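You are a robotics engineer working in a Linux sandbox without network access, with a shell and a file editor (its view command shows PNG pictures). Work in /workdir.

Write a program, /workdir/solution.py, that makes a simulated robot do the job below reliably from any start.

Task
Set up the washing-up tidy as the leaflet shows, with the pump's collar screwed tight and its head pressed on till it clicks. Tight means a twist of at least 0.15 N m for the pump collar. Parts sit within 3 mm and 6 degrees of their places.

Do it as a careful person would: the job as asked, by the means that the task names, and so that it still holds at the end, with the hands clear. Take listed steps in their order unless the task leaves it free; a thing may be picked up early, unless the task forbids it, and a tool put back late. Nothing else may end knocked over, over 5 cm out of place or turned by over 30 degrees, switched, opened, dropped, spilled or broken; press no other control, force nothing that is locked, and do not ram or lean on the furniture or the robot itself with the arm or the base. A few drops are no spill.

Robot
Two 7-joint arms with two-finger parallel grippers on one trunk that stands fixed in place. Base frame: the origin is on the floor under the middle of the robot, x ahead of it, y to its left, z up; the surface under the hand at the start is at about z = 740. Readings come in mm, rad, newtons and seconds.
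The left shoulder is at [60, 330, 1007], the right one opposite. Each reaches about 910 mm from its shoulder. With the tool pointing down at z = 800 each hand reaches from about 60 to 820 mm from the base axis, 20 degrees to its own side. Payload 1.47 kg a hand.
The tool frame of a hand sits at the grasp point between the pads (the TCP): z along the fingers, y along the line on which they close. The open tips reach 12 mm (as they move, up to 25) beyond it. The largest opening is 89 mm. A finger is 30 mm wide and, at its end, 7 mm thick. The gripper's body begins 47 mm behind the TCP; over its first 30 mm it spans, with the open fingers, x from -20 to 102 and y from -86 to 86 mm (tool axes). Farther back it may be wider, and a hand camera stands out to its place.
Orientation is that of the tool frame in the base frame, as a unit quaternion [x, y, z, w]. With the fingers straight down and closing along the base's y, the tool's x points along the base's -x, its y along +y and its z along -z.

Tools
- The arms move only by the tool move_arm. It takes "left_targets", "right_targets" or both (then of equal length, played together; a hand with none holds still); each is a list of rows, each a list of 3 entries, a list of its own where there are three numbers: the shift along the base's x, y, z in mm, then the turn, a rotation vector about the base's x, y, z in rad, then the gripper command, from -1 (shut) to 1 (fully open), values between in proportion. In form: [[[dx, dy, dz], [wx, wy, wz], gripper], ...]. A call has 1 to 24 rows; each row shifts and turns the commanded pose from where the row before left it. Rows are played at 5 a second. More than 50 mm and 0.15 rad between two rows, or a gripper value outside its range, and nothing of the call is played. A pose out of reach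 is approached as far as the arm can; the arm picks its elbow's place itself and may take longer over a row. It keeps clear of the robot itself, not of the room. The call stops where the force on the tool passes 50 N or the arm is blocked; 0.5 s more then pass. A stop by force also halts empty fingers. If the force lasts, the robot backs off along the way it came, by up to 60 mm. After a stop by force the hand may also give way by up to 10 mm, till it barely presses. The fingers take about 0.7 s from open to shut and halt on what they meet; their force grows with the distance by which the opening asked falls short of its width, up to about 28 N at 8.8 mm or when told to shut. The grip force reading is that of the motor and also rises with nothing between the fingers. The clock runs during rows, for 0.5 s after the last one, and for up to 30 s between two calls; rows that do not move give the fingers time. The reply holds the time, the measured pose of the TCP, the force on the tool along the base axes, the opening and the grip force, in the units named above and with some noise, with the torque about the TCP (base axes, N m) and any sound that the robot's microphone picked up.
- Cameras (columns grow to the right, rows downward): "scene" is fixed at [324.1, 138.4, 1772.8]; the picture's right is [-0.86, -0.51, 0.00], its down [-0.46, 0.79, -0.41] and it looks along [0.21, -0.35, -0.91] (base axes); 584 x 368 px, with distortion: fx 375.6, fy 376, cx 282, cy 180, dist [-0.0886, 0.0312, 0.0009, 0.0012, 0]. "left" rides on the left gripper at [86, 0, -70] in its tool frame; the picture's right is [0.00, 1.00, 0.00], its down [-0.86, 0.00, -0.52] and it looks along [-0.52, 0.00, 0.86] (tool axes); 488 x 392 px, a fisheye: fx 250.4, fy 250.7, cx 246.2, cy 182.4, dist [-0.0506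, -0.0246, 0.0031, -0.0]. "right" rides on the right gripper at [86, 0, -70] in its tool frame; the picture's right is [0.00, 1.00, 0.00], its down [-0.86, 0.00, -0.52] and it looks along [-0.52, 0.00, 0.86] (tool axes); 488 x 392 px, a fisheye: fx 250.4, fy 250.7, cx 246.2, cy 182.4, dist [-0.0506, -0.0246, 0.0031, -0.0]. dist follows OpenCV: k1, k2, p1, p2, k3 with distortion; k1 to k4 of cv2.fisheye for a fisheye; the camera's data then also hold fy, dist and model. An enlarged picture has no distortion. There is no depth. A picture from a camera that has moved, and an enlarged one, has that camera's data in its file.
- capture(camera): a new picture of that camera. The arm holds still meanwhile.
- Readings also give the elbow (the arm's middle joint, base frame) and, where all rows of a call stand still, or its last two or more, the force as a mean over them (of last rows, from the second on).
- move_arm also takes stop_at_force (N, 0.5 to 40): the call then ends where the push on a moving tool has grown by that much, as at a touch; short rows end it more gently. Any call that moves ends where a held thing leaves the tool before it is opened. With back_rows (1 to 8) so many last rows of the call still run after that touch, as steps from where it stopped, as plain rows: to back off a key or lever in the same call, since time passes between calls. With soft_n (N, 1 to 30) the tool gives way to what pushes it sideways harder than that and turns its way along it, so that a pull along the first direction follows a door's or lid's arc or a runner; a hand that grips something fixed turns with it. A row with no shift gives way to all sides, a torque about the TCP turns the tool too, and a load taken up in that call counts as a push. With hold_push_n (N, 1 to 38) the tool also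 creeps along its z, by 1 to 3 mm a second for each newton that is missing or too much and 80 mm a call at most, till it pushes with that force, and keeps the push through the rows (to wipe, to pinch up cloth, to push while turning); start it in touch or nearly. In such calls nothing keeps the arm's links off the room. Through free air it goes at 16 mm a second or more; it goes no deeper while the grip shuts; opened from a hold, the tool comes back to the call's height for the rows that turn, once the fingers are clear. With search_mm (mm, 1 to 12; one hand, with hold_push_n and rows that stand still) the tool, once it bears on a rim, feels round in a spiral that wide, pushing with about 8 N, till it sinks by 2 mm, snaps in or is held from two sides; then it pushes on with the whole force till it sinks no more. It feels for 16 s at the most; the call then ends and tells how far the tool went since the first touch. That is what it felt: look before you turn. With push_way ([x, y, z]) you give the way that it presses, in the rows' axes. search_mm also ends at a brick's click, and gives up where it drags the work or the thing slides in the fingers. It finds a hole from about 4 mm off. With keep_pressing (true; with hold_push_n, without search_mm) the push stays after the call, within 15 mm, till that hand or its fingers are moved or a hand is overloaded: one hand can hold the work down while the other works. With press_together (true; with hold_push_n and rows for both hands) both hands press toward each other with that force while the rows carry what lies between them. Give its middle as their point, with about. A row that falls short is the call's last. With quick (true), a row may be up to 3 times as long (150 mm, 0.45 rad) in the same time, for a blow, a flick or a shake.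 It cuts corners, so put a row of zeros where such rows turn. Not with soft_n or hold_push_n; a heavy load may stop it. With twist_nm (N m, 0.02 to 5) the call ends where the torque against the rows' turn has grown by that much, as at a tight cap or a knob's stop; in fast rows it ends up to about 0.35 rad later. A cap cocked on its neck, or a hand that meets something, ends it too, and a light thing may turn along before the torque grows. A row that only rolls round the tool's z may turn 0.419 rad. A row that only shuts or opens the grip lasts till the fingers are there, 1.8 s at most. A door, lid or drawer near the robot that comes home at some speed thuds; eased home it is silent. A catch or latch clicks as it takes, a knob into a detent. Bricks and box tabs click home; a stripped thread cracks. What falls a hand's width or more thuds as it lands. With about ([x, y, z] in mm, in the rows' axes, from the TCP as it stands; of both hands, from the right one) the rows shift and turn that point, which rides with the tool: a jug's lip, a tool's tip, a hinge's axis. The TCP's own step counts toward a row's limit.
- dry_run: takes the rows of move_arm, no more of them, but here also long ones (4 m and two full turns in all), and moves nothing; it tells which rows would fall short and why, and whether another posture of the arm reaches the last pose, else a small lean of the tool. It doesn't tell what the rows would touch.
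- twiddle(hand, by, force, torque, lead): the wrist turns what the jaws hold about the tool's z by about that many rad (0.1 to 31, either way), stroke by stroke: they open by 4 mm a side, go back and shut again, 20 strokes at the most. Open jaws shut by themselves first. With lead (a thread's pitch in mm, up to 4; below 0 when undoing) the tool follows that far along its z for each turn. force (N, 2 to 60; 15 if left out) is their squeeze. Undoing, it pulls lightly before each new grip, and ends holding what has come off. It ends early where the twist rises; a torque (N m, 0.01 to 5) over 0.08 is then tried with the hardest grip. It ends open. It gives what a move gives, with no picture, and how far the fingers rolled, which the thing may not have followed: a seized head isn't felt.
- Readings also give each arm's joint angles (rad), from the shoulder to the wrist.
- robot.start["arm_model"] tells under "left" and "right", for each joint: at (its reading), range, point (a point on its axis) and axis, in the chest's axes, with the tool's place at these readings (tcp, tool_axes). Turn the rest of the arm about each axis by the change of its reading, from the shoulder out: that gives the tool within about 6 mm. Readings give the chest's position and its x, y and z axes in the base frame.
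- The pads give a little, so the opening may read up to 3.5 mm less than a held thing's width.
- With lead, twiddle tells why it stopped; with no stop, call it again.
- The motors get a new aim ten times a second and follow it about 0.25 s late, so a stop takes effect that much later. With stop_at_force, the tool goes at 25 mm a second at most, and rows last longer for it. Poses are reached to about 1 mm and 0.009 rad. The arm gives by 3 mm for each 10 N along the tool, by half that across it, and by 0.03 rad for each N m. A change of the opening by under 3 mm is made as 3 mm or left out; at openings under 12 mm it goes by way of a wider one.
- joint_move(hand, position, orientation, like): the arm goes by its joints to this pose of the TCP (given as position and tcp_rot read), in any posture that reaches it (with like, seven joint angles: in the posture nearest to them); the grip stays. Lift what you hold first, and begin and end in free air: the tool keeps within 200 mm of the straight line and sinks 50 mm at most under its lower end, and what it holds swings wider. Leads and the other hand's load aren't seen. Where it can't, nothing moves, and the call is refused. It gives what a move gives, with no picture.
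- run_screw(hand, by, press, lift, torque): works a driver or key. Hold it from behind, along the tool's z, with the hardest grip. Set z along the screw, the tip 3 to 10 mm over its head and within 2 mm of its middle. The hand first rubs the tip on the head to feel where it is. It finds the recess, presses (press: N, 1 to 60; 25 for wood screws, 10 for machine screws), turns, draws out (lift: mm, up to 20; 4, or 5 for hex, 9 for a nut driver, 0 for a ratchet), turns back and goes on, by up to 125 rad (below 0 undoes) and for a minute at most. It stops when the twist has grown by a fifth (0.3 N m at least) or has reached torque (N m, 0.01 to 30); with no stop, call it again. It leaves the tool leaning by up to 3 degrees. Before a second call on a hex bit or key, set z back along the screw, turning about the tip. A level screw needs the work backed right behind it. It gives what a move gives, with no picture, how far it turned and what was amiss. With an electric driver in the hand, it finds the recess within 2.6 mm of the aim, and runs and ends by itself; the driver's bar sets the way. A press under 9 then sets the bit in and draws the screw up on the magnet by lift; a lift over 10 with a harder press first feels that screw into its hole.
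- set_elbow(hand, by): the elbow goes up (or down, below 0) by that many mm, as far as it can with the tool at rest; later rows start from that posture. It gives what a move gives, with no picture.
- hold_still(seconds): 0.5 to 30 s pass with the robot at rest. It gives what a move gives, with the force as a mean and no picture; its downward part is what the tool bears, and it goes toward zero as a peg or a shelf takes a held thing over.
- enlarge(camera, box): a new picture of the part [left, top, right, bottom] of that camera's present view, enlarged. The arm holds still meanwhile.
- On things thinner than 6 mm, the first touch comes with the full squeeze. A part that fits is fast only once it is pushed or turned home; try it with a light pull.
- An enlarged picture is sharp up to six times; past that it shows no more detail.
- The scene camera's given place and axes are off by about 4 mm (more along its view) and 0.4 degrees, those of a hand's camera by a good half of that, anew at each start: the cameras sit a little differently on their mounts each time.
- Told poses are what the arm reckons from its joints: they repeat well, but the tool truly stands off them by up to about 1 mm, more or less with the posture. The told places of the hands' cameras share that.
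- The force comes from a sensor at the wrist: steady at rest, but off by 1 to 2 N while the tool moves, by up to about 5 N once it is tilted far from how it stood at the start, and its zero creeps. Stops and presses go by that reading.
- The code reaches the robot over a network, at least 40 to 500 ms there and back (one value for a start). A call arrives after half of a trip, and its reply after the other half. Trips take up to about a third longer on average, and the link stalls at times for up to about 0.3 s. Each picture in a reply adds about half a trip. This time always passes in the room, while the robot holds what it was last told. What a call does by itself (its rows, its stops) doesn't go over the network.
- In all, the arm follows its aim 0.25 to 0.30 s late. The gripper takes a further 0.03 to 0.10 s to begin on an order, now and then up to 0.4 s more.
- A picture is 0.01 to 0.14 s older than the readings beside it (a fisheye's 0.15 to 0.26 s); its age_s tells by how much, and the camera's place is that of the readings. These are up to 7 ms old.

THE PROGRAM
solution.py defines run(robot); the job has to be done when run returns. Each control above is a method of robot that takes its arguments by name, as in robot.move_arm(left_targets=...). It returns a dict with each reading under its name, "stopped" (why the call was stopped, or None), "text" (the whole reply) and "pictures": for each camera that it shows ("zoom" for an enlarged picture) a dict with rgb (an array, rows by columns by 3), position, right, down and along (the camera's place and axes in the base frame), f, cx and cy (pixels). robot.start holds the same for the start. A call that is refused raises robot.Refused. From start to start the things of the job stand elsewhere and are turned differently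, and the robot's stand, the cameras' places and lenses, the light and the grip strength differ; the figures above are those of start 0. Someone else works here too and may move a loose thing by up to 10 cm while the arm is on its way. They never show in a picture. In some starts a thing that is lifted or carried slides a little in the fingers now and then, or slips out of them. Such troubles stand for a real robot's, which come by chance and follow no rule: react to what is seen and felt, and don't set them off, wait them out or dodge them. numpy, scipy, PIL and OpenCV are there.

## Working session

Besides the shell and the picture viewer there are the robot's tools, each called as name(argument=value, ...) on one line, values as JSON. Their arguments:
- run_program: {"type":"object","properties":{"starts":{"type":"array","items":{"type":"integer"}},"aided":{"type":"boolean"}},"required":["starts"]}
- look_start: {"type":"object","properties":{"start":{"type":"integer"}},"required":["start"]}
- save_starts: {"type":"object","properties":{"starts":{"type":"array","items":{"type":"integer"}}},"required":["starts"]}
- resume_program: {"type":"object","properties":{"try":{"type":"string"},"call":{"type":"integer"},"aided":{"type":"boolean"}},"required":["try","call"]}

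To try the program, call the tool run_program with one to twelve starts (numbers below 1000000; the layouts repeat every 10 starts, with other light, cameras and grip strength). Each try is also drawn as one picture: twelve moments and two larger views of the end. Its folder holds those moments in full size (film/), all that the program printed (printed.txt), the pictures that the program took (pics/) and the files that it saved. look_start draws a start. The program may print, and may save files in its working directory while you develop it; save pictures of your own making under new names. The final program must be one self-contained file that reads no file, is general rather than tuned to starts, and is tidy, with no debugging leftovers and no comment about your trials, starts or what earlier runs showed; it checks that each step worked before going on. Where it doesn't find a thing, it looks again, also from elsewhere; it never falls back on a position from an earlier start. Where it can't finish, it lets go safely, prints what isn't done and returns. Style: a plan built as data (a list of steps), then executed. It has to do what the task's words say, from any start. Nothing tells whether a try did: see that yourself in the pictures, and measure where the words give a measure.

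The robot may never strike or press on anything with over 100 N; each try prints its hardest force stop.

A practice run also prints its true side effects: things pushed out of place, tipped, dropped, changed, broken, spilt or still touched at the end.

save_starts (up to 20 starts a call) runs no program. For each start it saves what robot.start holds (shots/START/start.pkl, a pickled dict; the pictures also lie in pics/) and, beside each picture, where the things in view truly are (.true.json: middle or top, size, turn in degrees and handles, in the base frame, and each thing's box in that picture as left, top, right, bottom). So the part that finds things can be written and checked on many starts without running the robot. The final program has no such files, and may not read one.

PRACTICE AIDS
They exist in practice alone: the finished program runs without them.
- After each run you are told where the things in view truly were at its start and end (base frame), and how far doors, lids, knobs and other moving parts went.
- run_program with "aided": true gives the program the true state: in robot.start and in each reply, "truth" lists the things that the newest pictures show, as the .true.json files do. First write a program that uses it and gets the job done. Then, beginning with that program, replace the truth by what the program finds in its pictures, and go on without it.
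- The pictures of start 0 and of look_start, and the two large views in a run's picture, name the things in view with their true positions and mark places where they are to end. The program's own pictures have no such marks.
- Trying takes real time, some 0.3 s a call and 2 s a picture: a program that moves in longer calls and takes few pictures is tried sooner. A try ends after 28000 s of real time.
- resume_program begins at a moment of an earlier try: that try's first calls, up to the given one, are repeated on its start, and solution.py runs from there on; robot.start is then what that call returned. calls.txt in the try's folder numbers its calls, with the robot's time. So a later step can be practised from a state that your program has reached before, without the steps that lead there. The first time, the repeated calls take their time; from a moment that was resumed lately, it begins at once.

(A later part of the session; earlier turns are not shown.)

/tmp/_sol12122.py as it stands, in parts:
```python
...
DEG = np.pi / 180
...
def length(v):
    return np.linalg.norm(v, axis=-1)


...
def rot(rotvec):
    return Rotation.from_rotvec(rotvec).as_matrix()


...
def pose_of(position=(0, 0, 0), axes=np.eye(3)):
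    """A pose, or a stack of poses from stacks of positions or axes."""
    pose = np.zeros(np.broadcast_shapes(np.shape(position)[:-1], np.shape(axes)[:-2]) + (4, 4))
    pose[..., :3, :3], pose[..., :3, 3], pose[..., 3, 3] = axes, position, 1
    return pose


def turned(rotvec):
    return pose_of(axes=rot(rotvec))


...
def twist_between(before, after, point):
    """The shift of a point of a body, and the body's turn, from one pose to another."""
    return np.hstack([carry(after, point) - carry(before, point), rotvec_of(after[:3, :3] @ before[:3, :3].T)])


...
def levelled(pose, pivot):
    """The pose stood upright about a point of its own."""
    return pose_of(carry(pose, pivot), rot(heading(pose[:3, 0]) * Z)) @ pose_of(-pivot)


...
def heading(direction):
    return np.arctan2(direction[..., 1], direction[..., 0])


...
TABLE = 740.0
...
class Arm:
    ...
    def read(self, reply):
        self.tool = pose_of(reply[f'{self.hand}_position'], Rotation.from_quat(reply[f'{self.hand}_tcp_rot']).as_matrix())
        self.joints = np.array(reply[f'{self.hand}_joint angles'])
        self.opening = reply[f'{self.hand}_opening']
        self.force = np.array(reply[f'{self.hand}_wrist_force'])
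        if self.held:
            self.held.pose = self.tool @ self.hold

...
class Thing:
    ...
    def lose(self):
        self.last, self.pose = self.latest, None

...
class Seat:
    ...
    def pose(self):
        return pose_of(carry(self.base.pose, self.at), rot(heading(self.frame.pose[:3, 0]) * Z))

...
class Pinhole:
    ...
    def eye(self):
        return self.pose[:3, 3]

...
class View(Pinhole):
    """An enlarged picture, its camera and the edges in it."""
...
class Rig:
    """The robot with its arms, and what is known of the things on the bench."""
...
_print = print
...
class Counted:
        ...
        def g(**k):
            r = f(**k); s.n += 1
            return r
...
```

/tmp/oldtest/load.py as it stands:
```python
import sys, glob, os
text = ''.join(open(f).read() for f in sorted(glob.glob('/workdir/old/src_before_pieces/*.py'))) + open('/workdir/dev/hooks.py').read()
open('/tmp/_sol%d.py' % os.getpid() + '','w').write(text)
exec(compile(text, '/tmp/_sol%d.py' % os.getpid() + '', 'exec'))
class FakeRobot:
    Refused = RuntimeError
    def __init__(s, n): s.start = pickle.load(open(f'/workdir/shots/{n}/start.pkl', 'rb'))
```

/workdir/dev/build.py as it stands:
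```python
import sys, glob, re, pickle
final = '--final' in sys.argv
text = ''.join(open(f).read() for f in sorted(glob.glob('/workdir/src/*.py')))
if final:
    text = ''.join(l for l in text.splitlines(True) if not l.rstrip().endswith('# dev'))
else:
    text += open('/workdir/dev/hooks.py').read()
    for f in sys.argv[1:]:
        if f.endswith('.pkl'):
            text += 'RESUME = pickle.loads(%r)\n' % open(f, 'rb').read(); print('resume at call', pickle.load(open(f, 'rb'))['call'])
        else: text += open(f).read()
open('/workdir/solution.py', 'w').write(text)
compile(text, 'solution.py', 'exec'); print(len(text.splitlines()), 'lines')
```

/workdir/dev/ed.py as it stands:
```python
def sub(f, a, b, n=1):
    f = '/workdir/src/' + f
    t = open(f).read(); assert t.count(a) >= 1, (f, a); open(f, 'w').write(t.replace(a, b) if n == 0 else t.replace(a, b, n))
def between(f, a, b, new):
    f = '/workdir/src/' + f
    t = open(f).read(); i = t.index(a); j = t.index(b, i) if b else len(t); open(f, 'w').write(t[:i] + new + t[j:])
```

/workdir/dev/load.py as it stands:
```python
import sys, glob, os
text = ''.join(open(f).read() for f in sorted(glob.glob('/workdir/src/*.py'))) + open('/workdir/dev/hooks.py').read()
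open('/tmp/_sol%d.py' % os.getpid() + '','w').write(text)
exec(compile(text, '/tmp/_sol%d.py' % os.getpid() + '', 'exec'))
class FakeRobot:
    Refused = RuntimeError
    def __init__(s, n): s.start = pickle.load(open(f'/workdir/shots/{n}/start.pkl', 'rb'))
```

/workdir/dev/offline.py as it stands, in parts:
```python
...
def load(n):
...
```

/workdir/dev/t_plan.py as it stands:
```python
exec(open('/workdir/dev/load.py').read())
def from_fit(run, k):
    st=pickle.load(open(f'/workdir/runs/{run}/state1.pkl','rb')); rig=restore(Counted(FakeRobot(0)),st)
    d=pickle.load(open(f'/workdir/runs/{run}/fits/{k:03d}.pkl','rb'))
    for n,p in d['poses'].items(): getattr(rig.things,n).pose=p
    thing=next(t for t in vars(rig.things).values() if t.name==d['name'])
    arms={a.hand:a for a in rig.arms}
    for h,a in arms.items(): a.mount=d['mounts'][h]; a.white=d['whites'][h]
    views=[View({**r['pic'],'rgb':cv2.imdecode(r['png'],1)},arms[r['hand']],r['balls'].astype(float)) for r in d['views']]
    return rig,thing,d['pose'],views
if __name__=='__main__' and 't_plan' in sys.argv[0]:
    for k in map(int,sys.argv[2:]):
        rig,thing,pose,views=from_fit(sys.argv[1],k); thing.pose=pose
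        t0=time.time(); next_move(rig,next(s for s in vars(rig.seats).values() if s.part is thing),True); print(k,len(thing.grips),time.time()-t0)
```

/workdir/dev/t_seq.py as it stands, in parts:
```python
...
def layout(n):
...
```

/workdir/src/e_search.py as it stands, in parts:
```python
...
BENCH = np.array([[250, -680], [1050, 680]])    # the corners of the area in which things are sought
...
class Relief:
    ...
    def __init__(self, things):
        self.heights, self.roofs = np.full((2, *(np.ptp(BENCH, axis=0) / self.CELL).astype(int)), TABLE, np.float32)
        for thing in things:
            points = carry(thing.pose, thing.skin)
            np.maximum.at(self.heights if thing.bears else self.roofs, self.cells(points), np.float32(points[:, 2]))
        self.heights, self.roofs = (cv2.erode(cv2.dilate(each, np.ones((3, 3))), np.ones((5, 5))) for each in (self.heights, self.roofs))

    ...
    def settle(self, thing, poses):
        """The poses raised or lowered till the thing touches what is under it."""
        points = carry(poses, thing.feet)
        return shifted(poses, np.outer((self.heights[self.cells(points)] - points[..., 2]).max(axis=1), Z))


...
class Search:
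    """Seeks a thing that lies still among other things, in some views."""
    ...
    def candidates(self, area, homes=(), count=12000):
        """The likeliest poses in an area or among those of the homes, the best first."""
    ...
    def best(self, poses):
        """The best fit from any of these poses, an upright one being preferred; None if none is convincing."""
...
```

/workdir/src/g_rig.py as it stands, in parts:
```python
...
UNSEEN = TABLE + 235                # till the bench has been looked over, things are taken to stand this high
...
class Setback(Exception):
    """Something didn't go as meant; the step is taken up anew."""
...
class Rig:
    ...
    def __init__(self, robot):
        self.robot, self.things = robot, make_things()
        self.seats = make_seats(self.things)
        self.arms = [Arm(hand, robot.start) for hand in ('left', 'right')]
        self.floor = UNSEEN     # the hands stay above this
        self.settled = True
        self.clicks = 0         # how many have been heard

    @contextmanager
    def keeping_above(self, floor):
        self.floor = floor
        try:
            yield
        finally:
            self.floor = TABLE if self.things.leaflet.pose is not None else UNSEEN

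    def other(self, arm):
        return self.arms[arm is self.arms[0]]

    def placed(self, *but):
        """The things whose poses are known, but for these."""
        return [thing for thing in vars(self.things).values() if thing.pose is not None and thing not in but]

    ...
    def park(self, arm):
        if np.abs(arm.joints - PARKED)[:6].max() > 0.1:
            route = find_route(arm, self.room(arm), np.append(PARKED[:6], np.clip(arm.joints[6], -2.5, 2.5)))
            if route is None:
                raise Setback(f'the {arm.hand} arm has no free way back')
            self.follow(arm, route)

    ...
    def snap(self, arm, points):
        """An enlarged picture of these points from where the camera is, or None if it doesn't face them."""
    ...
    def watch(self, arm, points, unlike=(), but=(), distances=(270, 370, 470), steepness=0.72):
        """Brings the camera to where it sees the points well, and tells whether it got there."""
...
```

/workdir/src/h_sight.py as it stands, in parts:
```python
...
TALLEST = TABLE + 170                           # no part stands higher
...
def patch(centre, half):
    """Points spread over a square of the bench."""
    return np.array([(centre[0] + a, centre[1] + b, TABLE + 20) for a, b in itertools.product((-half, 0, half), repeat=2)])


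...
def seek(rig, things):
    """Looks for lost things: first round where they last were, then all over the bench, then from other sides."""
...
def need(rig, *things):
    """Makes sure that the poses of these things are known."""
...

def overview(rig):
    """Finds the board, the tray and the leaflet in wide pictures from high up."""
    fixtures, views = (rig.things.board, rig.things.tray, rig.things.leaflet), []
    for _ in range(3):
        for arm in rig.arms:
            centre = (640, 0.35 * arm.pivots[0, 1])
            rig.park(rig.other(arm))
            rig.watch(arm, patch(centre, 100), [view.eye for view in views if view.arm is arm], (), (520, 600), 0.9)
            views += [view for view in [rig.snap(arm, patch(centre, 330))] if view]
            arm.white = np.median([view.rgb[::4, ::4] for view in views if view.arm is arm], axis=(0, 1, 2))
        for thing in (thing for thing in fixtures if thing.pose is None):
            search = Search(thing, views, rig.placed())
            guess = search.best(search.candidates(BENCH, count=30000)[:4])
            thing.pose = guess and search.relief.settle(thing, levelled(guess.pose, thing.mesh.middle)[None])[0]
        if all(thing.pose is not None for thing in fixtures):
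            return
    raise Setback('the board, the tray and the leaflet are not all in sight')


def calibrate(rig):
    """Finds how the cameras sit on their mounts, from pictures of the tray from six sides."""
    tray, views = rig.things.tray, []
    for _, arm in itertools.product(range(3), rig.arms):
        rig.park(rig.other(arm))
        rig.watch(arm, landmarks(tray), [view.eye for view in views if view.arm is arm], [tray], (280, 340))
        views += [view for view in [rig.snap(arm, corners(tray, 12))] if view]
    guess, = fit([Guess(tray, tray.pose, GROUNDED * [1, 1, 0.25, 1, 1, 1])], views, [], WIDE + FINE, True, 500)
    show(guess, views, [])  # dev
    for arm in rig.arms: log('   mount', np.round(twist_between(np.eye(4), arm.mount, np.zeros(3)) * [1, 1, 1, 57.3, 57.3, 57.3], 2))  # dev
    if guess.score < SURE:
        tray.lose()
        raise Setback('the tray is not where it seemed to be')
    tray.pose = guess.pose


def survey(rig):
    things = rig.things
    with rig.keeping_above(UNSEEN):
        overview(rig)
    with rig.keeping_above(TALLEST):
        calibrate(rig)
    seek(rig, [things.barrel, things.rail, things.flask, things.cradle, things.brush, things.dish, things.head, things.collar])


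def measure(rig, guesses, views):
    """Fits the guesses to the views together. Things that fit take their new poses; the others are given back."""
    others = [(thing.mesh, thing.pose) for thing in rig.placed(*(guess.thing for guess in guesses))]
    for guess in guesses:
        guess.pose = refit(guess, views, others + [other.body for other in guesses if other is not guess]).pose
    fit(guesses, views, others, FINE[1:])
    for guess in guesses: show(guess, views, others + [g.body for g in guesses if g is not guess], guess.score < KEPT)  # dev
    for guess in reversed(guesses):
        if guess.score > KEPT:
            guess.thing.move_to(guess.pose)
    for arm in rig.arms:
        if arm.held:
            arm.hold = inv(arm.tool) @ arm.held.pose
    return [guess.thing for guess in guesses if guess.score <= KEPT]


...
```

View /workdir/runs/056_start145/film.png

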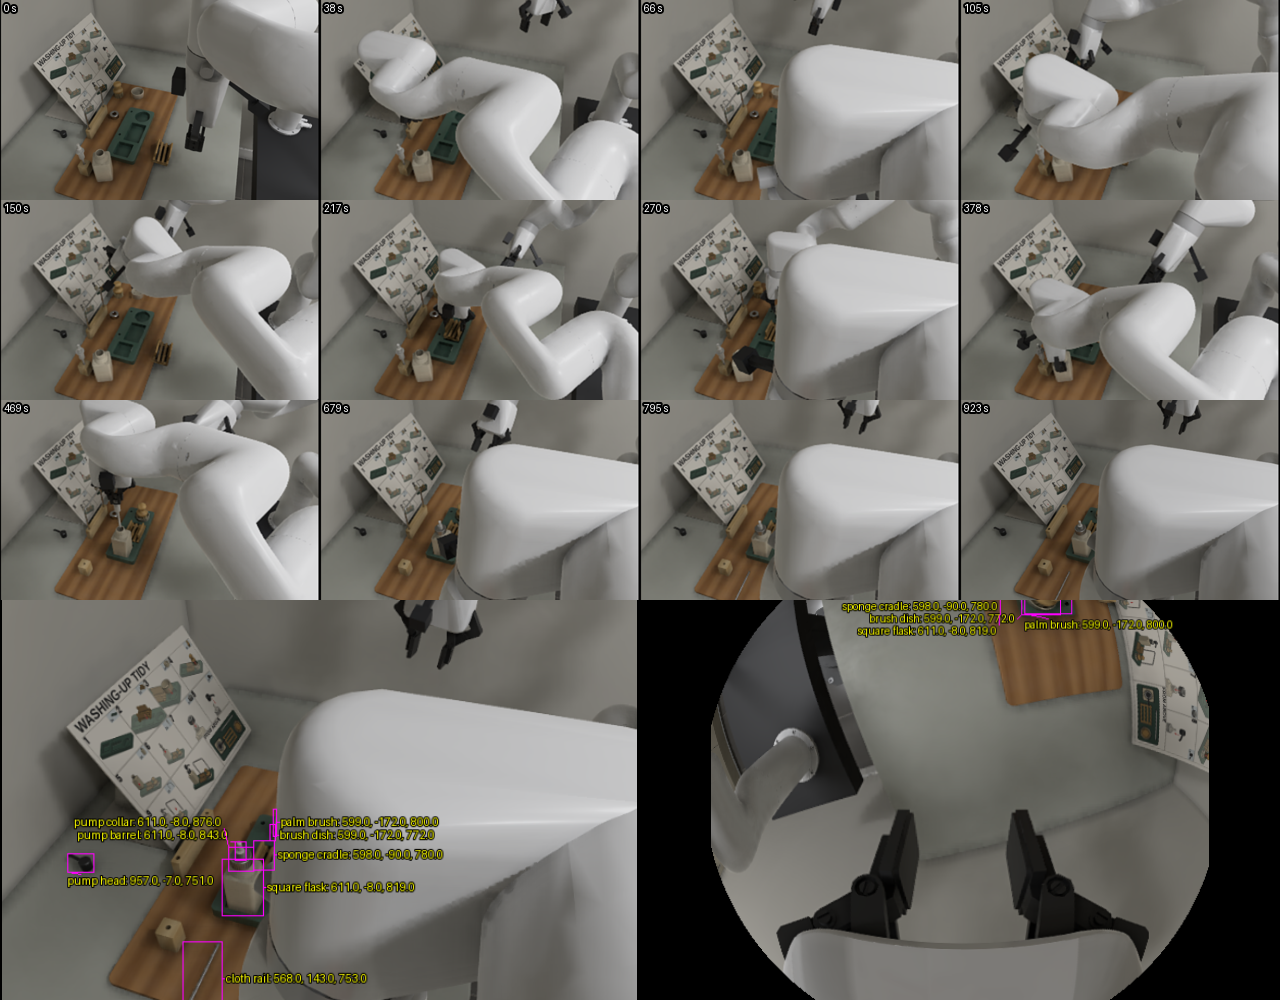

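```bash
cd /workdir && cp -r src old/src_before_rake
python3 - <<'E'
exec(open('dev/ed.py').read())
sub('e_search.py', """        self.heights, self.roofs = np.full((2, *(np.ptp(BENCH, axis=0) / self.CELL).astype(int)), TABLE, np.float32)
""", """        self.heights, self.roofs = (np.full((np.ptp(BENCH, axis=0) / self.CELL).astype(int), level, np.float32) for level in (TABLE, 0))
""")
between('g_rig.py', "    @contextmanager\n    def keeping_above", "    def other(", '''    def forget(self):
        """Drops all that has been found out about the things and the cameras."""
        self.floor = UNSEEN
        for thing in vars(self.things).values():
            thing.pose = thing.last = None
        for arm in self.arms:
            arm.mount = np.eye(4)

    @contextmanager
    def keeping_above(self, floor):
        former, self.floor = self.floor, floor
        try:
            yield
        finally:
            self.floor = former

''')
between('h_sight.py', "def overview(rig):", "def calibrate(", '''def find_fixture(rig, thing, views):
    """Seeks the board, the tray or the leaflet, either way round, and stands it on what is known; tells whether it was found."""
    search = Search(thing, views, rig.placed())
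    poses = search.candidates(BENCH, count=30000)[:4]
    guess = search.best(poses + [pose @ turned(np.pi * Z) for pose in poses[:1] if thing.bears])
    if guess:
        thing.pose = search.relief.settle(thing, levelled(guess.pose, thing.mesh.middle)[None])[0]
    return guess is not None


def overview(rig):
    """Finds the board, then the tray on it, then the leaflet, in wide pictures from high up."""
    missing, views = [rig.things.board, rig.things.tray, rig.things.leaflet], []
    for _ in range(3):
        for arm in rig.arms:
            centre = (640, 0.35 * arm.pivots[0, 1])
            rig.park(rig.other(arm))
            rig.watch(arm, patch(centre, 100), [view.eye for view in views if view.arm is arm], (), (520, 600), 0.9)
            views += [view for view in [rig.snap(arm, patch(centre, 330))] if view]
            arm.white = np.median([view.rgb[::4, ::4] for view in views if view.arm is arm], axis=(0, 1, 2))
        while find_fixture(rig, missing[0], views):
            missing.pop(0)
            if not missing:
                return
    raise Setback(f'the {missing[0].name} is not in sight')


''')
between('h_sight.py', "def survey(rig):", "def measure(", '''def survey(rig):
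    """Finds everything afresh. The hands stay high till all that they could catch on is known; a low part may turn up later."""
    things = rig.things
    tall, low = [things.barrel, things.rail, things.flask, things.cradle, things.brush], [things.dish, things.head, things.collar]
    rig.forget()
    overview(rig)
    rig.floor = TALLEST
    calibrate(rig)
    seek(rig, tall + low)
    need(rig, *tall)
    rig.floor = TABLE


''')
sub('h_sight.py', """        tray.lose()
        raise Setback('the tray is not where it seemed to be')""", """        raise Setback('the tray is not where it seemed to be')""")
E
cat dev/t_seq.py | head -60; ls dev; ls runs/056_start146/fits | head -4
```

```text
exec(open('/workdir/dev/t_why.py').read())
import json
P=pickle.load(open('/workdir/dev/poses.pkl','rb'))
def layout(n):
    rig=Rig(FakeRobot(n)); th=rig.things; rig.floor=TABLE
    T={}
    for f in glob.glob(f'/workdir/shots/{n}/pics/*.true.json'):
        d=json.load(open(f)); d=d if isinstance(d,list) else d.get('things',d)
        for t in d:
            if t['name'] in NAMES: T[NAMES[t['name']]]=t
    x,y=T['tray']['centre'][:2]; R=rot(-90*DEG*Z)
    th.tray.pose=pose_of((x,y,750),R); th.board.pose=pose_of((x+25,y,740),R)
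    th.leaflet.pose=P[n]['poses']['leaflet'] if n in P else shifted(P[0]['poses']['leaflet'],(50,0,0))
    th.rail.pose=rig.seats.rail_holder.pose; th.barrel.pose=rig.seats.barrel_holder.pose
    for k in ('cradle','dish','brush','flask','collar','head'):
        t=getattr(th,k)
        if n in P and T[k]['tilt']>2: t.pose=P[n]['poses'][k]
        else: t.pose=pose_of(T[k]['centre'],rot(T[k]['yaw']*DEG*Z))@pose_of(-t.mesh.middle)
    for a in rig.arms: a.joints=PARKED.copy(); a.tool=a.tools(PARKED[None])[0]
    return rig
if 't_seq' in sys.argv[0]:
  for n in map(int,sys.argv[1:]):
    rig=layout(n); print('== layout',n)
    for k in ('cradle','dish','brush','flask','barrel','collar','head','rail'):
        seat=getattr(rig.seats,k); t0=time.time()
        m=plan_move({arm: rig.room(arm, seat.part, parked=True) for arm in rig.arms}, seat, rig.things.board)
        if m.cost>3: print(' ',k,describe(m) if m.kind else None,'%.0fs'%(time.time()-t0))
        if m.cost>10:
            m=plan_move({arm: rig.room(arm, seat.part, rig.things.rail, parked=True) for arm in rig.arms}, seat, rig.things.board)
            print('      without rail',describe(m) if m.kind else None)
        seat.part.pose=seat.pose
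base.py
brief.sh
build.py
ed.py
hooks.py
lint.py
load.py
measure.py
mont.py
offline.py
poses.pkl
rect.py
shapes.py
sheet.py
sim.py
t_colour.py
t_cover.py
t_far.py
t_feat.py
t_hold.py
t_insp.py
t_leg.py
t_leg2.py
t_load.py
t_moved.py
t_plan.py
t_prof.py
t_refit.py
t_route.py
t_search.py
t_see.py
t_see2.py
t_seq.py
t_way.py
t_why.py
x1.py
x2.py
x3.py
x_aside.py
x_drop.py
x_hr.py
x_path.py
x_press.py
x_swing.py
x_tray.py
x_way.py
000.jpg
000.pkl
001.jpg
001.pkl
```

```bash
cd /workdir && python3 dev/build.py && cat dev/t_why.py dev/base.py 2>/dev/null | head -70; nproc
```

```text
2323 lines
exec(open('/workdir/dev/t_plan.py').read())
def why(rig,thing,*but):
    for arm in rig.arms:
        room=rig.room(arm,thing,*but,parked=True); rise=room.rise(thing,thing.pose)
        G=thing.grips; var=(thing.pose@spins(thing.sides))
        tools=(var[None]@G['tool'][:,None]).reshape(-1,4,4); g=np.repeat(G,thing.sides)
        ok=tools[:,2,2]<0.1
        ok&=np.array([ (carry(t,hand_balls(round(w))[:,:3])[:,2]-hand_balls(round(w))[:,3]).min()>TABLE+1 for t,w in zip(tools,g['width'])])
        tools,g=tools[ok],g[ok]
        j,v=arm.solve(tools); away=withdrawn(tools,g['stand_off']); above=shifted(tools,rise*Z)
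        v1=arm.solve(away,j)[1]; v2=arm.solve(above,j)[1]
        cl=lambda T,f: np.array([room.clearance(moved_balls(t[None],hand_balls(f(w))))[0] for t,w in zip(T,g['width'])])
        c0=cl(tools,gap_for); c1=cl(away,gap_for); c2=cl(above,round); c3=room.clearance(arm.limb_balls(j))
        print(arm.hand,'rise',rise,'n',len(tools),'ik',v.sum(),'ik all',(v&v1&v2).sum(),'| hand at',(c0>.8).sum(),'away',((c0>.8)&(c1>.8)).sum(),'above',((c0>.8)&(c1>.8)&(c2>.8)).sum(),'| ik+hand',(v&(c0>.8)).sum(),(v&v1&v2&(c0>.8)).sum(),(v&v1&v2&(c0>.8)&(c1>.8)&(c2>.8)).sum(),'limbs',(v&v1&v2&(c0>.8)&(c1>.8)&(c2>.8)&(c3>.8)).sum())
        score=np.where(v,np.minimum(c0,10),-99)
        for i in np.argsort(-score)[:4]: print('    w %.0f flaw %.1f tilt %.0f az %.0f cam %.0f ik %d%d%d gaps %.1f %.1f %.1f %.1f'%(g['width'][i],g['flaw'][i],angle_between(tools[i,:3,2],-Z)/DEG,heading(tools[i,:3,2])/DEG,heading(tools[i,:3,0])/DEG,v[i],v1[i],v2[i],c0[i],c1[i],c2[i],c3[i]),j[i])
def from_state(run,k): return restore(Counted(FakeRobot(0)),pickle.load(open(f'/workdir/runs/{run}/state{k}.pkl','rb')))
if 't_why' in sys.argv[0]:
    rig=from_state(sys.argv[1],int(sys.argv[2])); th=rig.things; t=getattr(th,sys.argv[3])
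    print({k:np.round(x.middle).tolist() for k,x in vars(th).items() if x.pose is not None}, 'tilt', angle_between(t.pose[:3,2],Z)/DEG)
    why(rig,t); print('without rail'); why(rig,t,th.rail)
import numpy as np, json, pickle
from scipy.spatial.transform import Rotation as Rot
from PIL import Image
DOWN = np.array([[-1.,0,0],[0,1,0],[0,0,-1]])
def Rz(a): return Rot.from_euler('z',a,degrees=True).as_matrix()
def Ry(a): return Rot.from_euler('y',a,degrees=True).as_matrix()
def Rx(a): return Rot.from_euler('x',a,degrees=True).as_matrix()
class B:
    def __init__(s, robot):
        s.r=robot; s.last=robot.start; s.g={'left':1.,'right':1.}
    def pose(s,h):
        return np.array(s.last[h+'_position'],float), Rot.from_quat(s.last[h+'_tcp_rot']).as_matrix()
    def goto(s,h,p,R=None,g=None,step=45,**kw):
        p0,R0=s.pose(h)
        if R is None: R=R0
        if g is not None: s.g[h]=g
        d=np.array(p,float)-p0; w=Rot.from_matrix(R@R0.T).as_rotvec()
        n=int(max(1,np.ceil(np.linalg.norm(d)/step),np.ceil(np.linalg.norm(w)/0.14)))
        rows=[[list(d/n),list(w/n),s.g[h]]]*n
        while rows:
            s.last=s.r.move_arm(**{h+'_targets':rows[:24]},**kw); rows=rows[24:]
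            if s.last['stopped']: print('STOP',s.last['stopped']); break
        p1,R1=s.pose(h)
        print('goto',h,np.round(p,1),'err',np.round(p1-p,1),np.round(np.degrees(Rot.from_matrix(R1@R.T).magnitude()),1),s.last[h+'_joint angles'],list(s.last.get('pictures',{})))
        return s.last
    def look(s,h,target,dist,R):
        cam=np.array([86,0,-70.]); al=np.array([-.5158,0,.8567])
        return s.goto(h,np.array(target)-R@(cam+al*dist),R)
def proj_fish(c,P):
    d=np.array(P,float)-np.array(c['position']); x,y,z=d@np.array(c['right']),d@np.array(c['down']),d@np.array(c['along'])
    r=np.hypot(x,y); th=np.arctan2(r,z); k=c['dist']; td=th*(1+k[0]*th**2+k[1]*th**4+k[2]*th**6+k[3]*th**8)
    return np.array([c['f']*td*x/r+c['cx'],c['fy']*td*y/r+c['cy']])
def zoom(b,h,P,half):
    p,R=b.pose(h); c=dict(b.r.start['pictures'][h])
    c['position']=p+R@np.array([86,0,-70.]); c['right']=R@np.array([0,1.,0]); c['down']=R@np.array([-.8567,0,-.5158]); c['along']=R@np.array([-.5158,0,.8567])
    u=proj_fish(c,P); d=np.linalg.norm(np.array(P)-c['position']); s=250*half/d
    r=b.r.enlarge(camera=h,box=[int(u[0]-s),int(u[1]-s),int(u[0]+s),int(u[1]+s)])
    print(r['text'],r['pictures']['zoom']['f'],r['pictures']['zoom']['rgb'].shape)
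    return r
2
```

```bash
cd /workdir && cat dev/t_plan.py | head -30; cat dev/offline.py | head -40; cat > dev/t_over.py <<'E'
exec(open('/workdir/dev/t_seq.py').read())
NOTES=[]
def note(s,g): NOTES.append('%.0f:%.2f/%.0f'%(heading(g.pose[:3,0])/DEG,g.score,g.gain))
def show(*a): pass
rng=np.random.default_rng(int(sys.argv[2]))
for d in sys.argv[3:]:
    if not os.path.exists(d+'/fits/000.pkl'): continue
    r=pickle.load(open(d+'/fits/000.pkl','rb')); n=int(d.split('start')[1])%10
    true=layout(n).things; rig=Rig(FakeRobot(n)); arms={a.hand:a for a in rig.arms}
    for a in rig.arms:
        a.white=r['whites'][a.hand]; a.mount=pose_of(rng.normal(size=3)*1.3*float(sys.argv[1]),rot(rng.normal(size=3)*0.14*DEG*float(sys.argv[1])))
    views=[View({**v['pic'],'rgb':cv2.imdecode(v['png'],1)},arms[v['hand']],v['balls'].astype(float)) for v in r['views']]
    out=[]
    for k in ('board','tray','leaflet'):
        NOTES.clear(); t=getattr(rig.things,k); ok=find_fixture(rig,t,views)
        if not ok: out.append(k+' MISSING '+' '.join(NOTES)); break
        e=twist_between(getattr(true,k).pose,t.pose,t.mesh.middle)
        out.append('%s %s%.0fmm %.1fdeg [%s]'%(k[0],'WRONG '*bool(length(e[:3])>12 and k!='leaflet' or length(e[3:])>0.1),length(e[:3]),length(e[3:])/DEG,' '.join(NOTES) if k!='leaflet' else NOTES[0]))
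    _print(d[5:],' | '.join(out),flush=True)
E
export OMP_NUM_THREADS=1 OPENBLAS_NUM_THREADS=1
(timeout 550 python3 dev/t_over.py 0 0 runs/056_* runs/053_* runs/038_* > /tmp/o1.txt 2>&1 &
timeout 550 python3 dev/t_over.py 1 0 runs/056_* runs/053_* runs/038_* > /tmp/o2.txt 2>&1; wait); cut -c1-200 /tmp/o1.txt | head -32; echo; grep -c . /tmp/o2.txt; grep 'WRONG\|MISS\|Error' /tmp/o2.txt | cut -c1-200
```

```text
exec(open('/workdir/dev/load.py').read())
def from_fit(run, k):
    st=pickle.load(open(f'/workdir/runs/{run}/state1.pkl','rb')); rig=restore(Counted(FakeRobot(0)),st)
    d=pickle.load(open(f'/workdir/runs/{run}/fits/{k:03d}.pkl','rb'))
    for n,p in d['poses'].items(): getattr(rig.things,n).pose=p
    thing=next(t for t in vars(rig.things).values() if t.name==d['name'])
    arms={a.hand:a for a in rig.arms}
    for h,a in arms.items(): a.mount=d['mounts'][h]; a.white=d['whites'][h]
    views=[View({**r['pic'],'rgb':cv2.imdecode(r['png'],1)},arms[r['hand']],r['balls'].astype(float)) for r in d['views']]
    return rig,thing,d['pose'],views
if __name__=='__main__' and 't_plan' in sys.argv[0]:
    for k in map(int,sys.argv[2:]):
        rig,thing,pose,views=from_fit(sys.argv[1],k); thing.pose=pose
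        t0=time.time(); next_move(rig,next(s for s in vars(rig.seats).values() if s.part is thing),True); print(k,len(thing.grips),time.time()-t0)
exec(open('/workdir/dev/load.py').read())
def load(n):
    f=sorted(glob.glob(f'/workdir/runs/01[4-9]_start{n}/data.pkl'))[-1]
    D,T=pickle.load(open(f,'rb'))
    rig=Rig(FakeRobot(n))
    arms={a.hand:a for a in rig.arms}
    V={}
    for d in D:
        v=View(d['pic'],arms[d['hand']],d['balls'].astype(float)); V.setdefault(d['tag'],[]).append(v)
        if d['tag']=='wide': v.arm.white=np.median(v.rgb,axis=(0,1))
    T={NAMES[k]:np.array(t['centre']) for k,t in T.items() if k in NAMES}
    return rig,V,T
STARTS=[0,1,2,3,4,6,7,8,9,10,12,17,18]
056_start140 b 1mm 0.0deg [-90:0.64/1943 90:0.50/1363] | t 1mm 0.2deg [-90:0.68/1137 90:0.51/750] | l 6mm 0.5deg [-91:0.57/3091]
056_start141 b 5mm 0.1deg [-90:0.56/1763 90:0.47/1415] | t 4mm 0.4deg [-91:0.59/971 90:0.48/703] | l 6mm 0.8deg [-88:0.46/2765]
056_start142 b 2mm 0.2deg [-90:0.64/2071 90:0.53/1633] | t 2mm 0.1deg [-90:0.57/896 90:0.47/655] | l 2mm 0.5deg [-89:0.52/3275]
056_start143 b 1mm 0.3deg [-90:0.57/1766 90:0.47/1391] | t 1mm 0.0deg [-90:0.64/1098 90:0.52/800] | l 4mm 0.6deg [-92:0.52/3336]
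056_start144 b 1mm 0.0deg [-90:0.60/1968 90:0.50/1562] | t 1mm 0.3deg [-90:0.64/1115 90:0.50/737] | l 1mm 0.7deg [-90:0.51/3568]
056_start145 b 1mm 0.1deg [-90:0.56/1580 90:0.53/1486] | t 1mm 0.3deg [-90:0.66/1172 90:0.55/868] | l 70mm 2.8deg [-87:0.54/2668]
056_start146 b 2mm 0.0deg [-90:0.57/1709 90:0.44/1189] | t 7mm 2.0deg [-92:0.63/851 90:0.40/381] | l 2mm 0.7deg [-87:0.53/3782]
056_start147 b 2mm 0.0deg [-90:0.58/1694 90:0.51/1390] | t 2mm 0.0deg [-90:0.71/1232 90:0.54/842] | l 3mm 0.6deg [-88:0.45/2883]
056_start148 b 3mm 0.2deg [-90:0.62/1894 90:0.54/1561] | t 4mm 0.1deg [-90:0.60/731 93:0.33/228] | l 3mm 0.4deg [-91:0.53/2680]
056_start149 b 3mm 0.4deg [-90:0.59/1747 90:0.49/1381] | t 1mm 1.9deg [-92:0.51/791 90:0.43/584] | l 9mm 0.7deg [-85:0.51/2564]
053_start120 b 6mm 0.1deg [-90:0.48/1310 90:0.43/1088] | t 9mm 0.2deg [-90:0.58/954 90:0.46/653] | l 8mm 0.8deg [-91:0.51/3113]
053_start121 b 3mm 0.2deg [-90:0.57/1828 90:0.49/1469] | t 2mm 0.2deg [-90:0.66/1162 90:0.51/776] | l 2mm 0.5deg [-88:0.53/3610]
053_start122 b 2mm 0.0deg [-90:0.62/2010 90:0.51/1543] | t 2mm 0.0deg [-90:0.59/764 91:0.44/458] | l 3mm 1.1deg [-90:0.48/2876]
053_start123 b 0mm 0.3deg [-90:0.59/1736 90:0.50/1336] | t 2mm 0.4deg [-90:0.66/1298 90:0.47/722] | l 3mm 0.5deg [-91:0.49/3082]
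053_start124 b 2mm 0.3deg [-90:0.58/1876 90:0.48/1417] | t 3mm 0.4deg [-90:0.66/922 90:0.45/502] | l 5mm 0.7deg [-88:0.54/3830]
053_start125 b 3mm 0.1deg [-90:0.53/1546 90:0.50/1511] | t 2mm 0.0deg [-90:0.64/1086 90:0.52/776] | l 65mm 0.6deg [-90:0.48/2852]
053_start126 b 0mm 0.4deg [-90:0.57/1719 90:0.46/1255] | t 2mm 0.1deg [-90:0.60/969 90:0.48/692] | l 2mm 0.5deg [-86:0.55/4039]
053_start127 b 2mm 0.0deg [-90:0.60/1909 90:0.50/1542] | t 2mm 0.1deg [-90:0.64/1097 90:0.51/785] | l 4mm 0.3deg [-88:0.53/3606]
053_start128 b 5mm 0.2deg [-90:0.64/2194 90:0.55/1842] | t 6mm 0.1deg [-90:0.57/861 90:0.46/600] | l 7mm 0.9deg [-92:0.49/3395]
053_start129 b 4mm 0.2deg [-90:0.57/1594 90:0.51/1346] | t 3mm 0.3deg [-90:0.66/1305 90:0.46/715] | l 12mm 0.5deg [-85:0.51/2699]
038_start110 b 4mm 0.1deg [-90:0.58/1761 90:0.50/1450] | t 5mm 0.1deg [-90:0.59/926 90:0.49/700] | l 5mm 0.6deg [-90:0.50/3010]
038_start111 b 0mm 0.1deg [-90:0.60/1976 90:0.52/1644] | t 1mm 0.2deg [-90:0.68/1229 90:0.53/835] | l 3mm 0.4deg [-88:0.56/4023]
038_start112 b 3mm 0.3deg [-90:0.62/2005 90:0.51/1547] | t 4mm 0.2deg [-90:0.61/805 91:0.44/464] | l 11mm 2.4deg [-87:0.47/2709]
038_start113 b 3mm 0.0deg [-90:0.57/1787 90:0.47/1363] | t 4mm 0.3deg [-90:0.59/782 90:0.43/455] | l 0mm 1.3deg [-88:0.48/3042]
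038_start114 b 2mm 0.3deg [-90:0.58/1856 90:0.49/1484] | t 4mm 0.0deg [-90:0.66/1147 90:0.52/810] | l 6mm 0.8deg [-90:0.55/4116]
038_start115 b WRONG 2mm 179.8deg [-90:0.49/1351 90:0.48/1388] | t 4mm 0.1deg [-90:0.65/956 90:0.46/627] | l 72mm 3.7deg [-86:0.45/2656]
038_start116 b 2mm 0.3deg [-90:0.61/1762 90:0.47/1159] | t 1mm 0.1deg [-90:0.67/1072 90:0.47/630] | l 2mm 0.4deg [-86:0.48/3349]
038_start117 b 4mm 0.2deg [-90:0.57/1773 90:0.48/1415] | t 4mm 0.3deg [-90:0.62/978 90:0.44/597] | l 5mm 1.3deg [-89:0.51/3193]
038_start118 b 2mm 0.1deg [-90:0.57/1676 90:0.49/1354] | t 3mm 0.3deg [-92:0.49/714 91:0.43/568] | l 3mm 0.5deg [-91:0.49/2965]
038_start119 b 1mm 0.2deg [-90:0.61/1864 90:0.53/1507] | t 1mm 0.2deg [-90:0.66/1178 90:0.42/462] | l 3mm 0.5deg [-85:0.54/3661]

30
038_start115 b WRONG 5mm 179.6deg [-90:0.44/1133 90:0.43/1146] | t 10mm 0.4deg [-90:0.52/756 90:0.38/413] | l 63mm 2.0deg [-88:0.42/2280]
```

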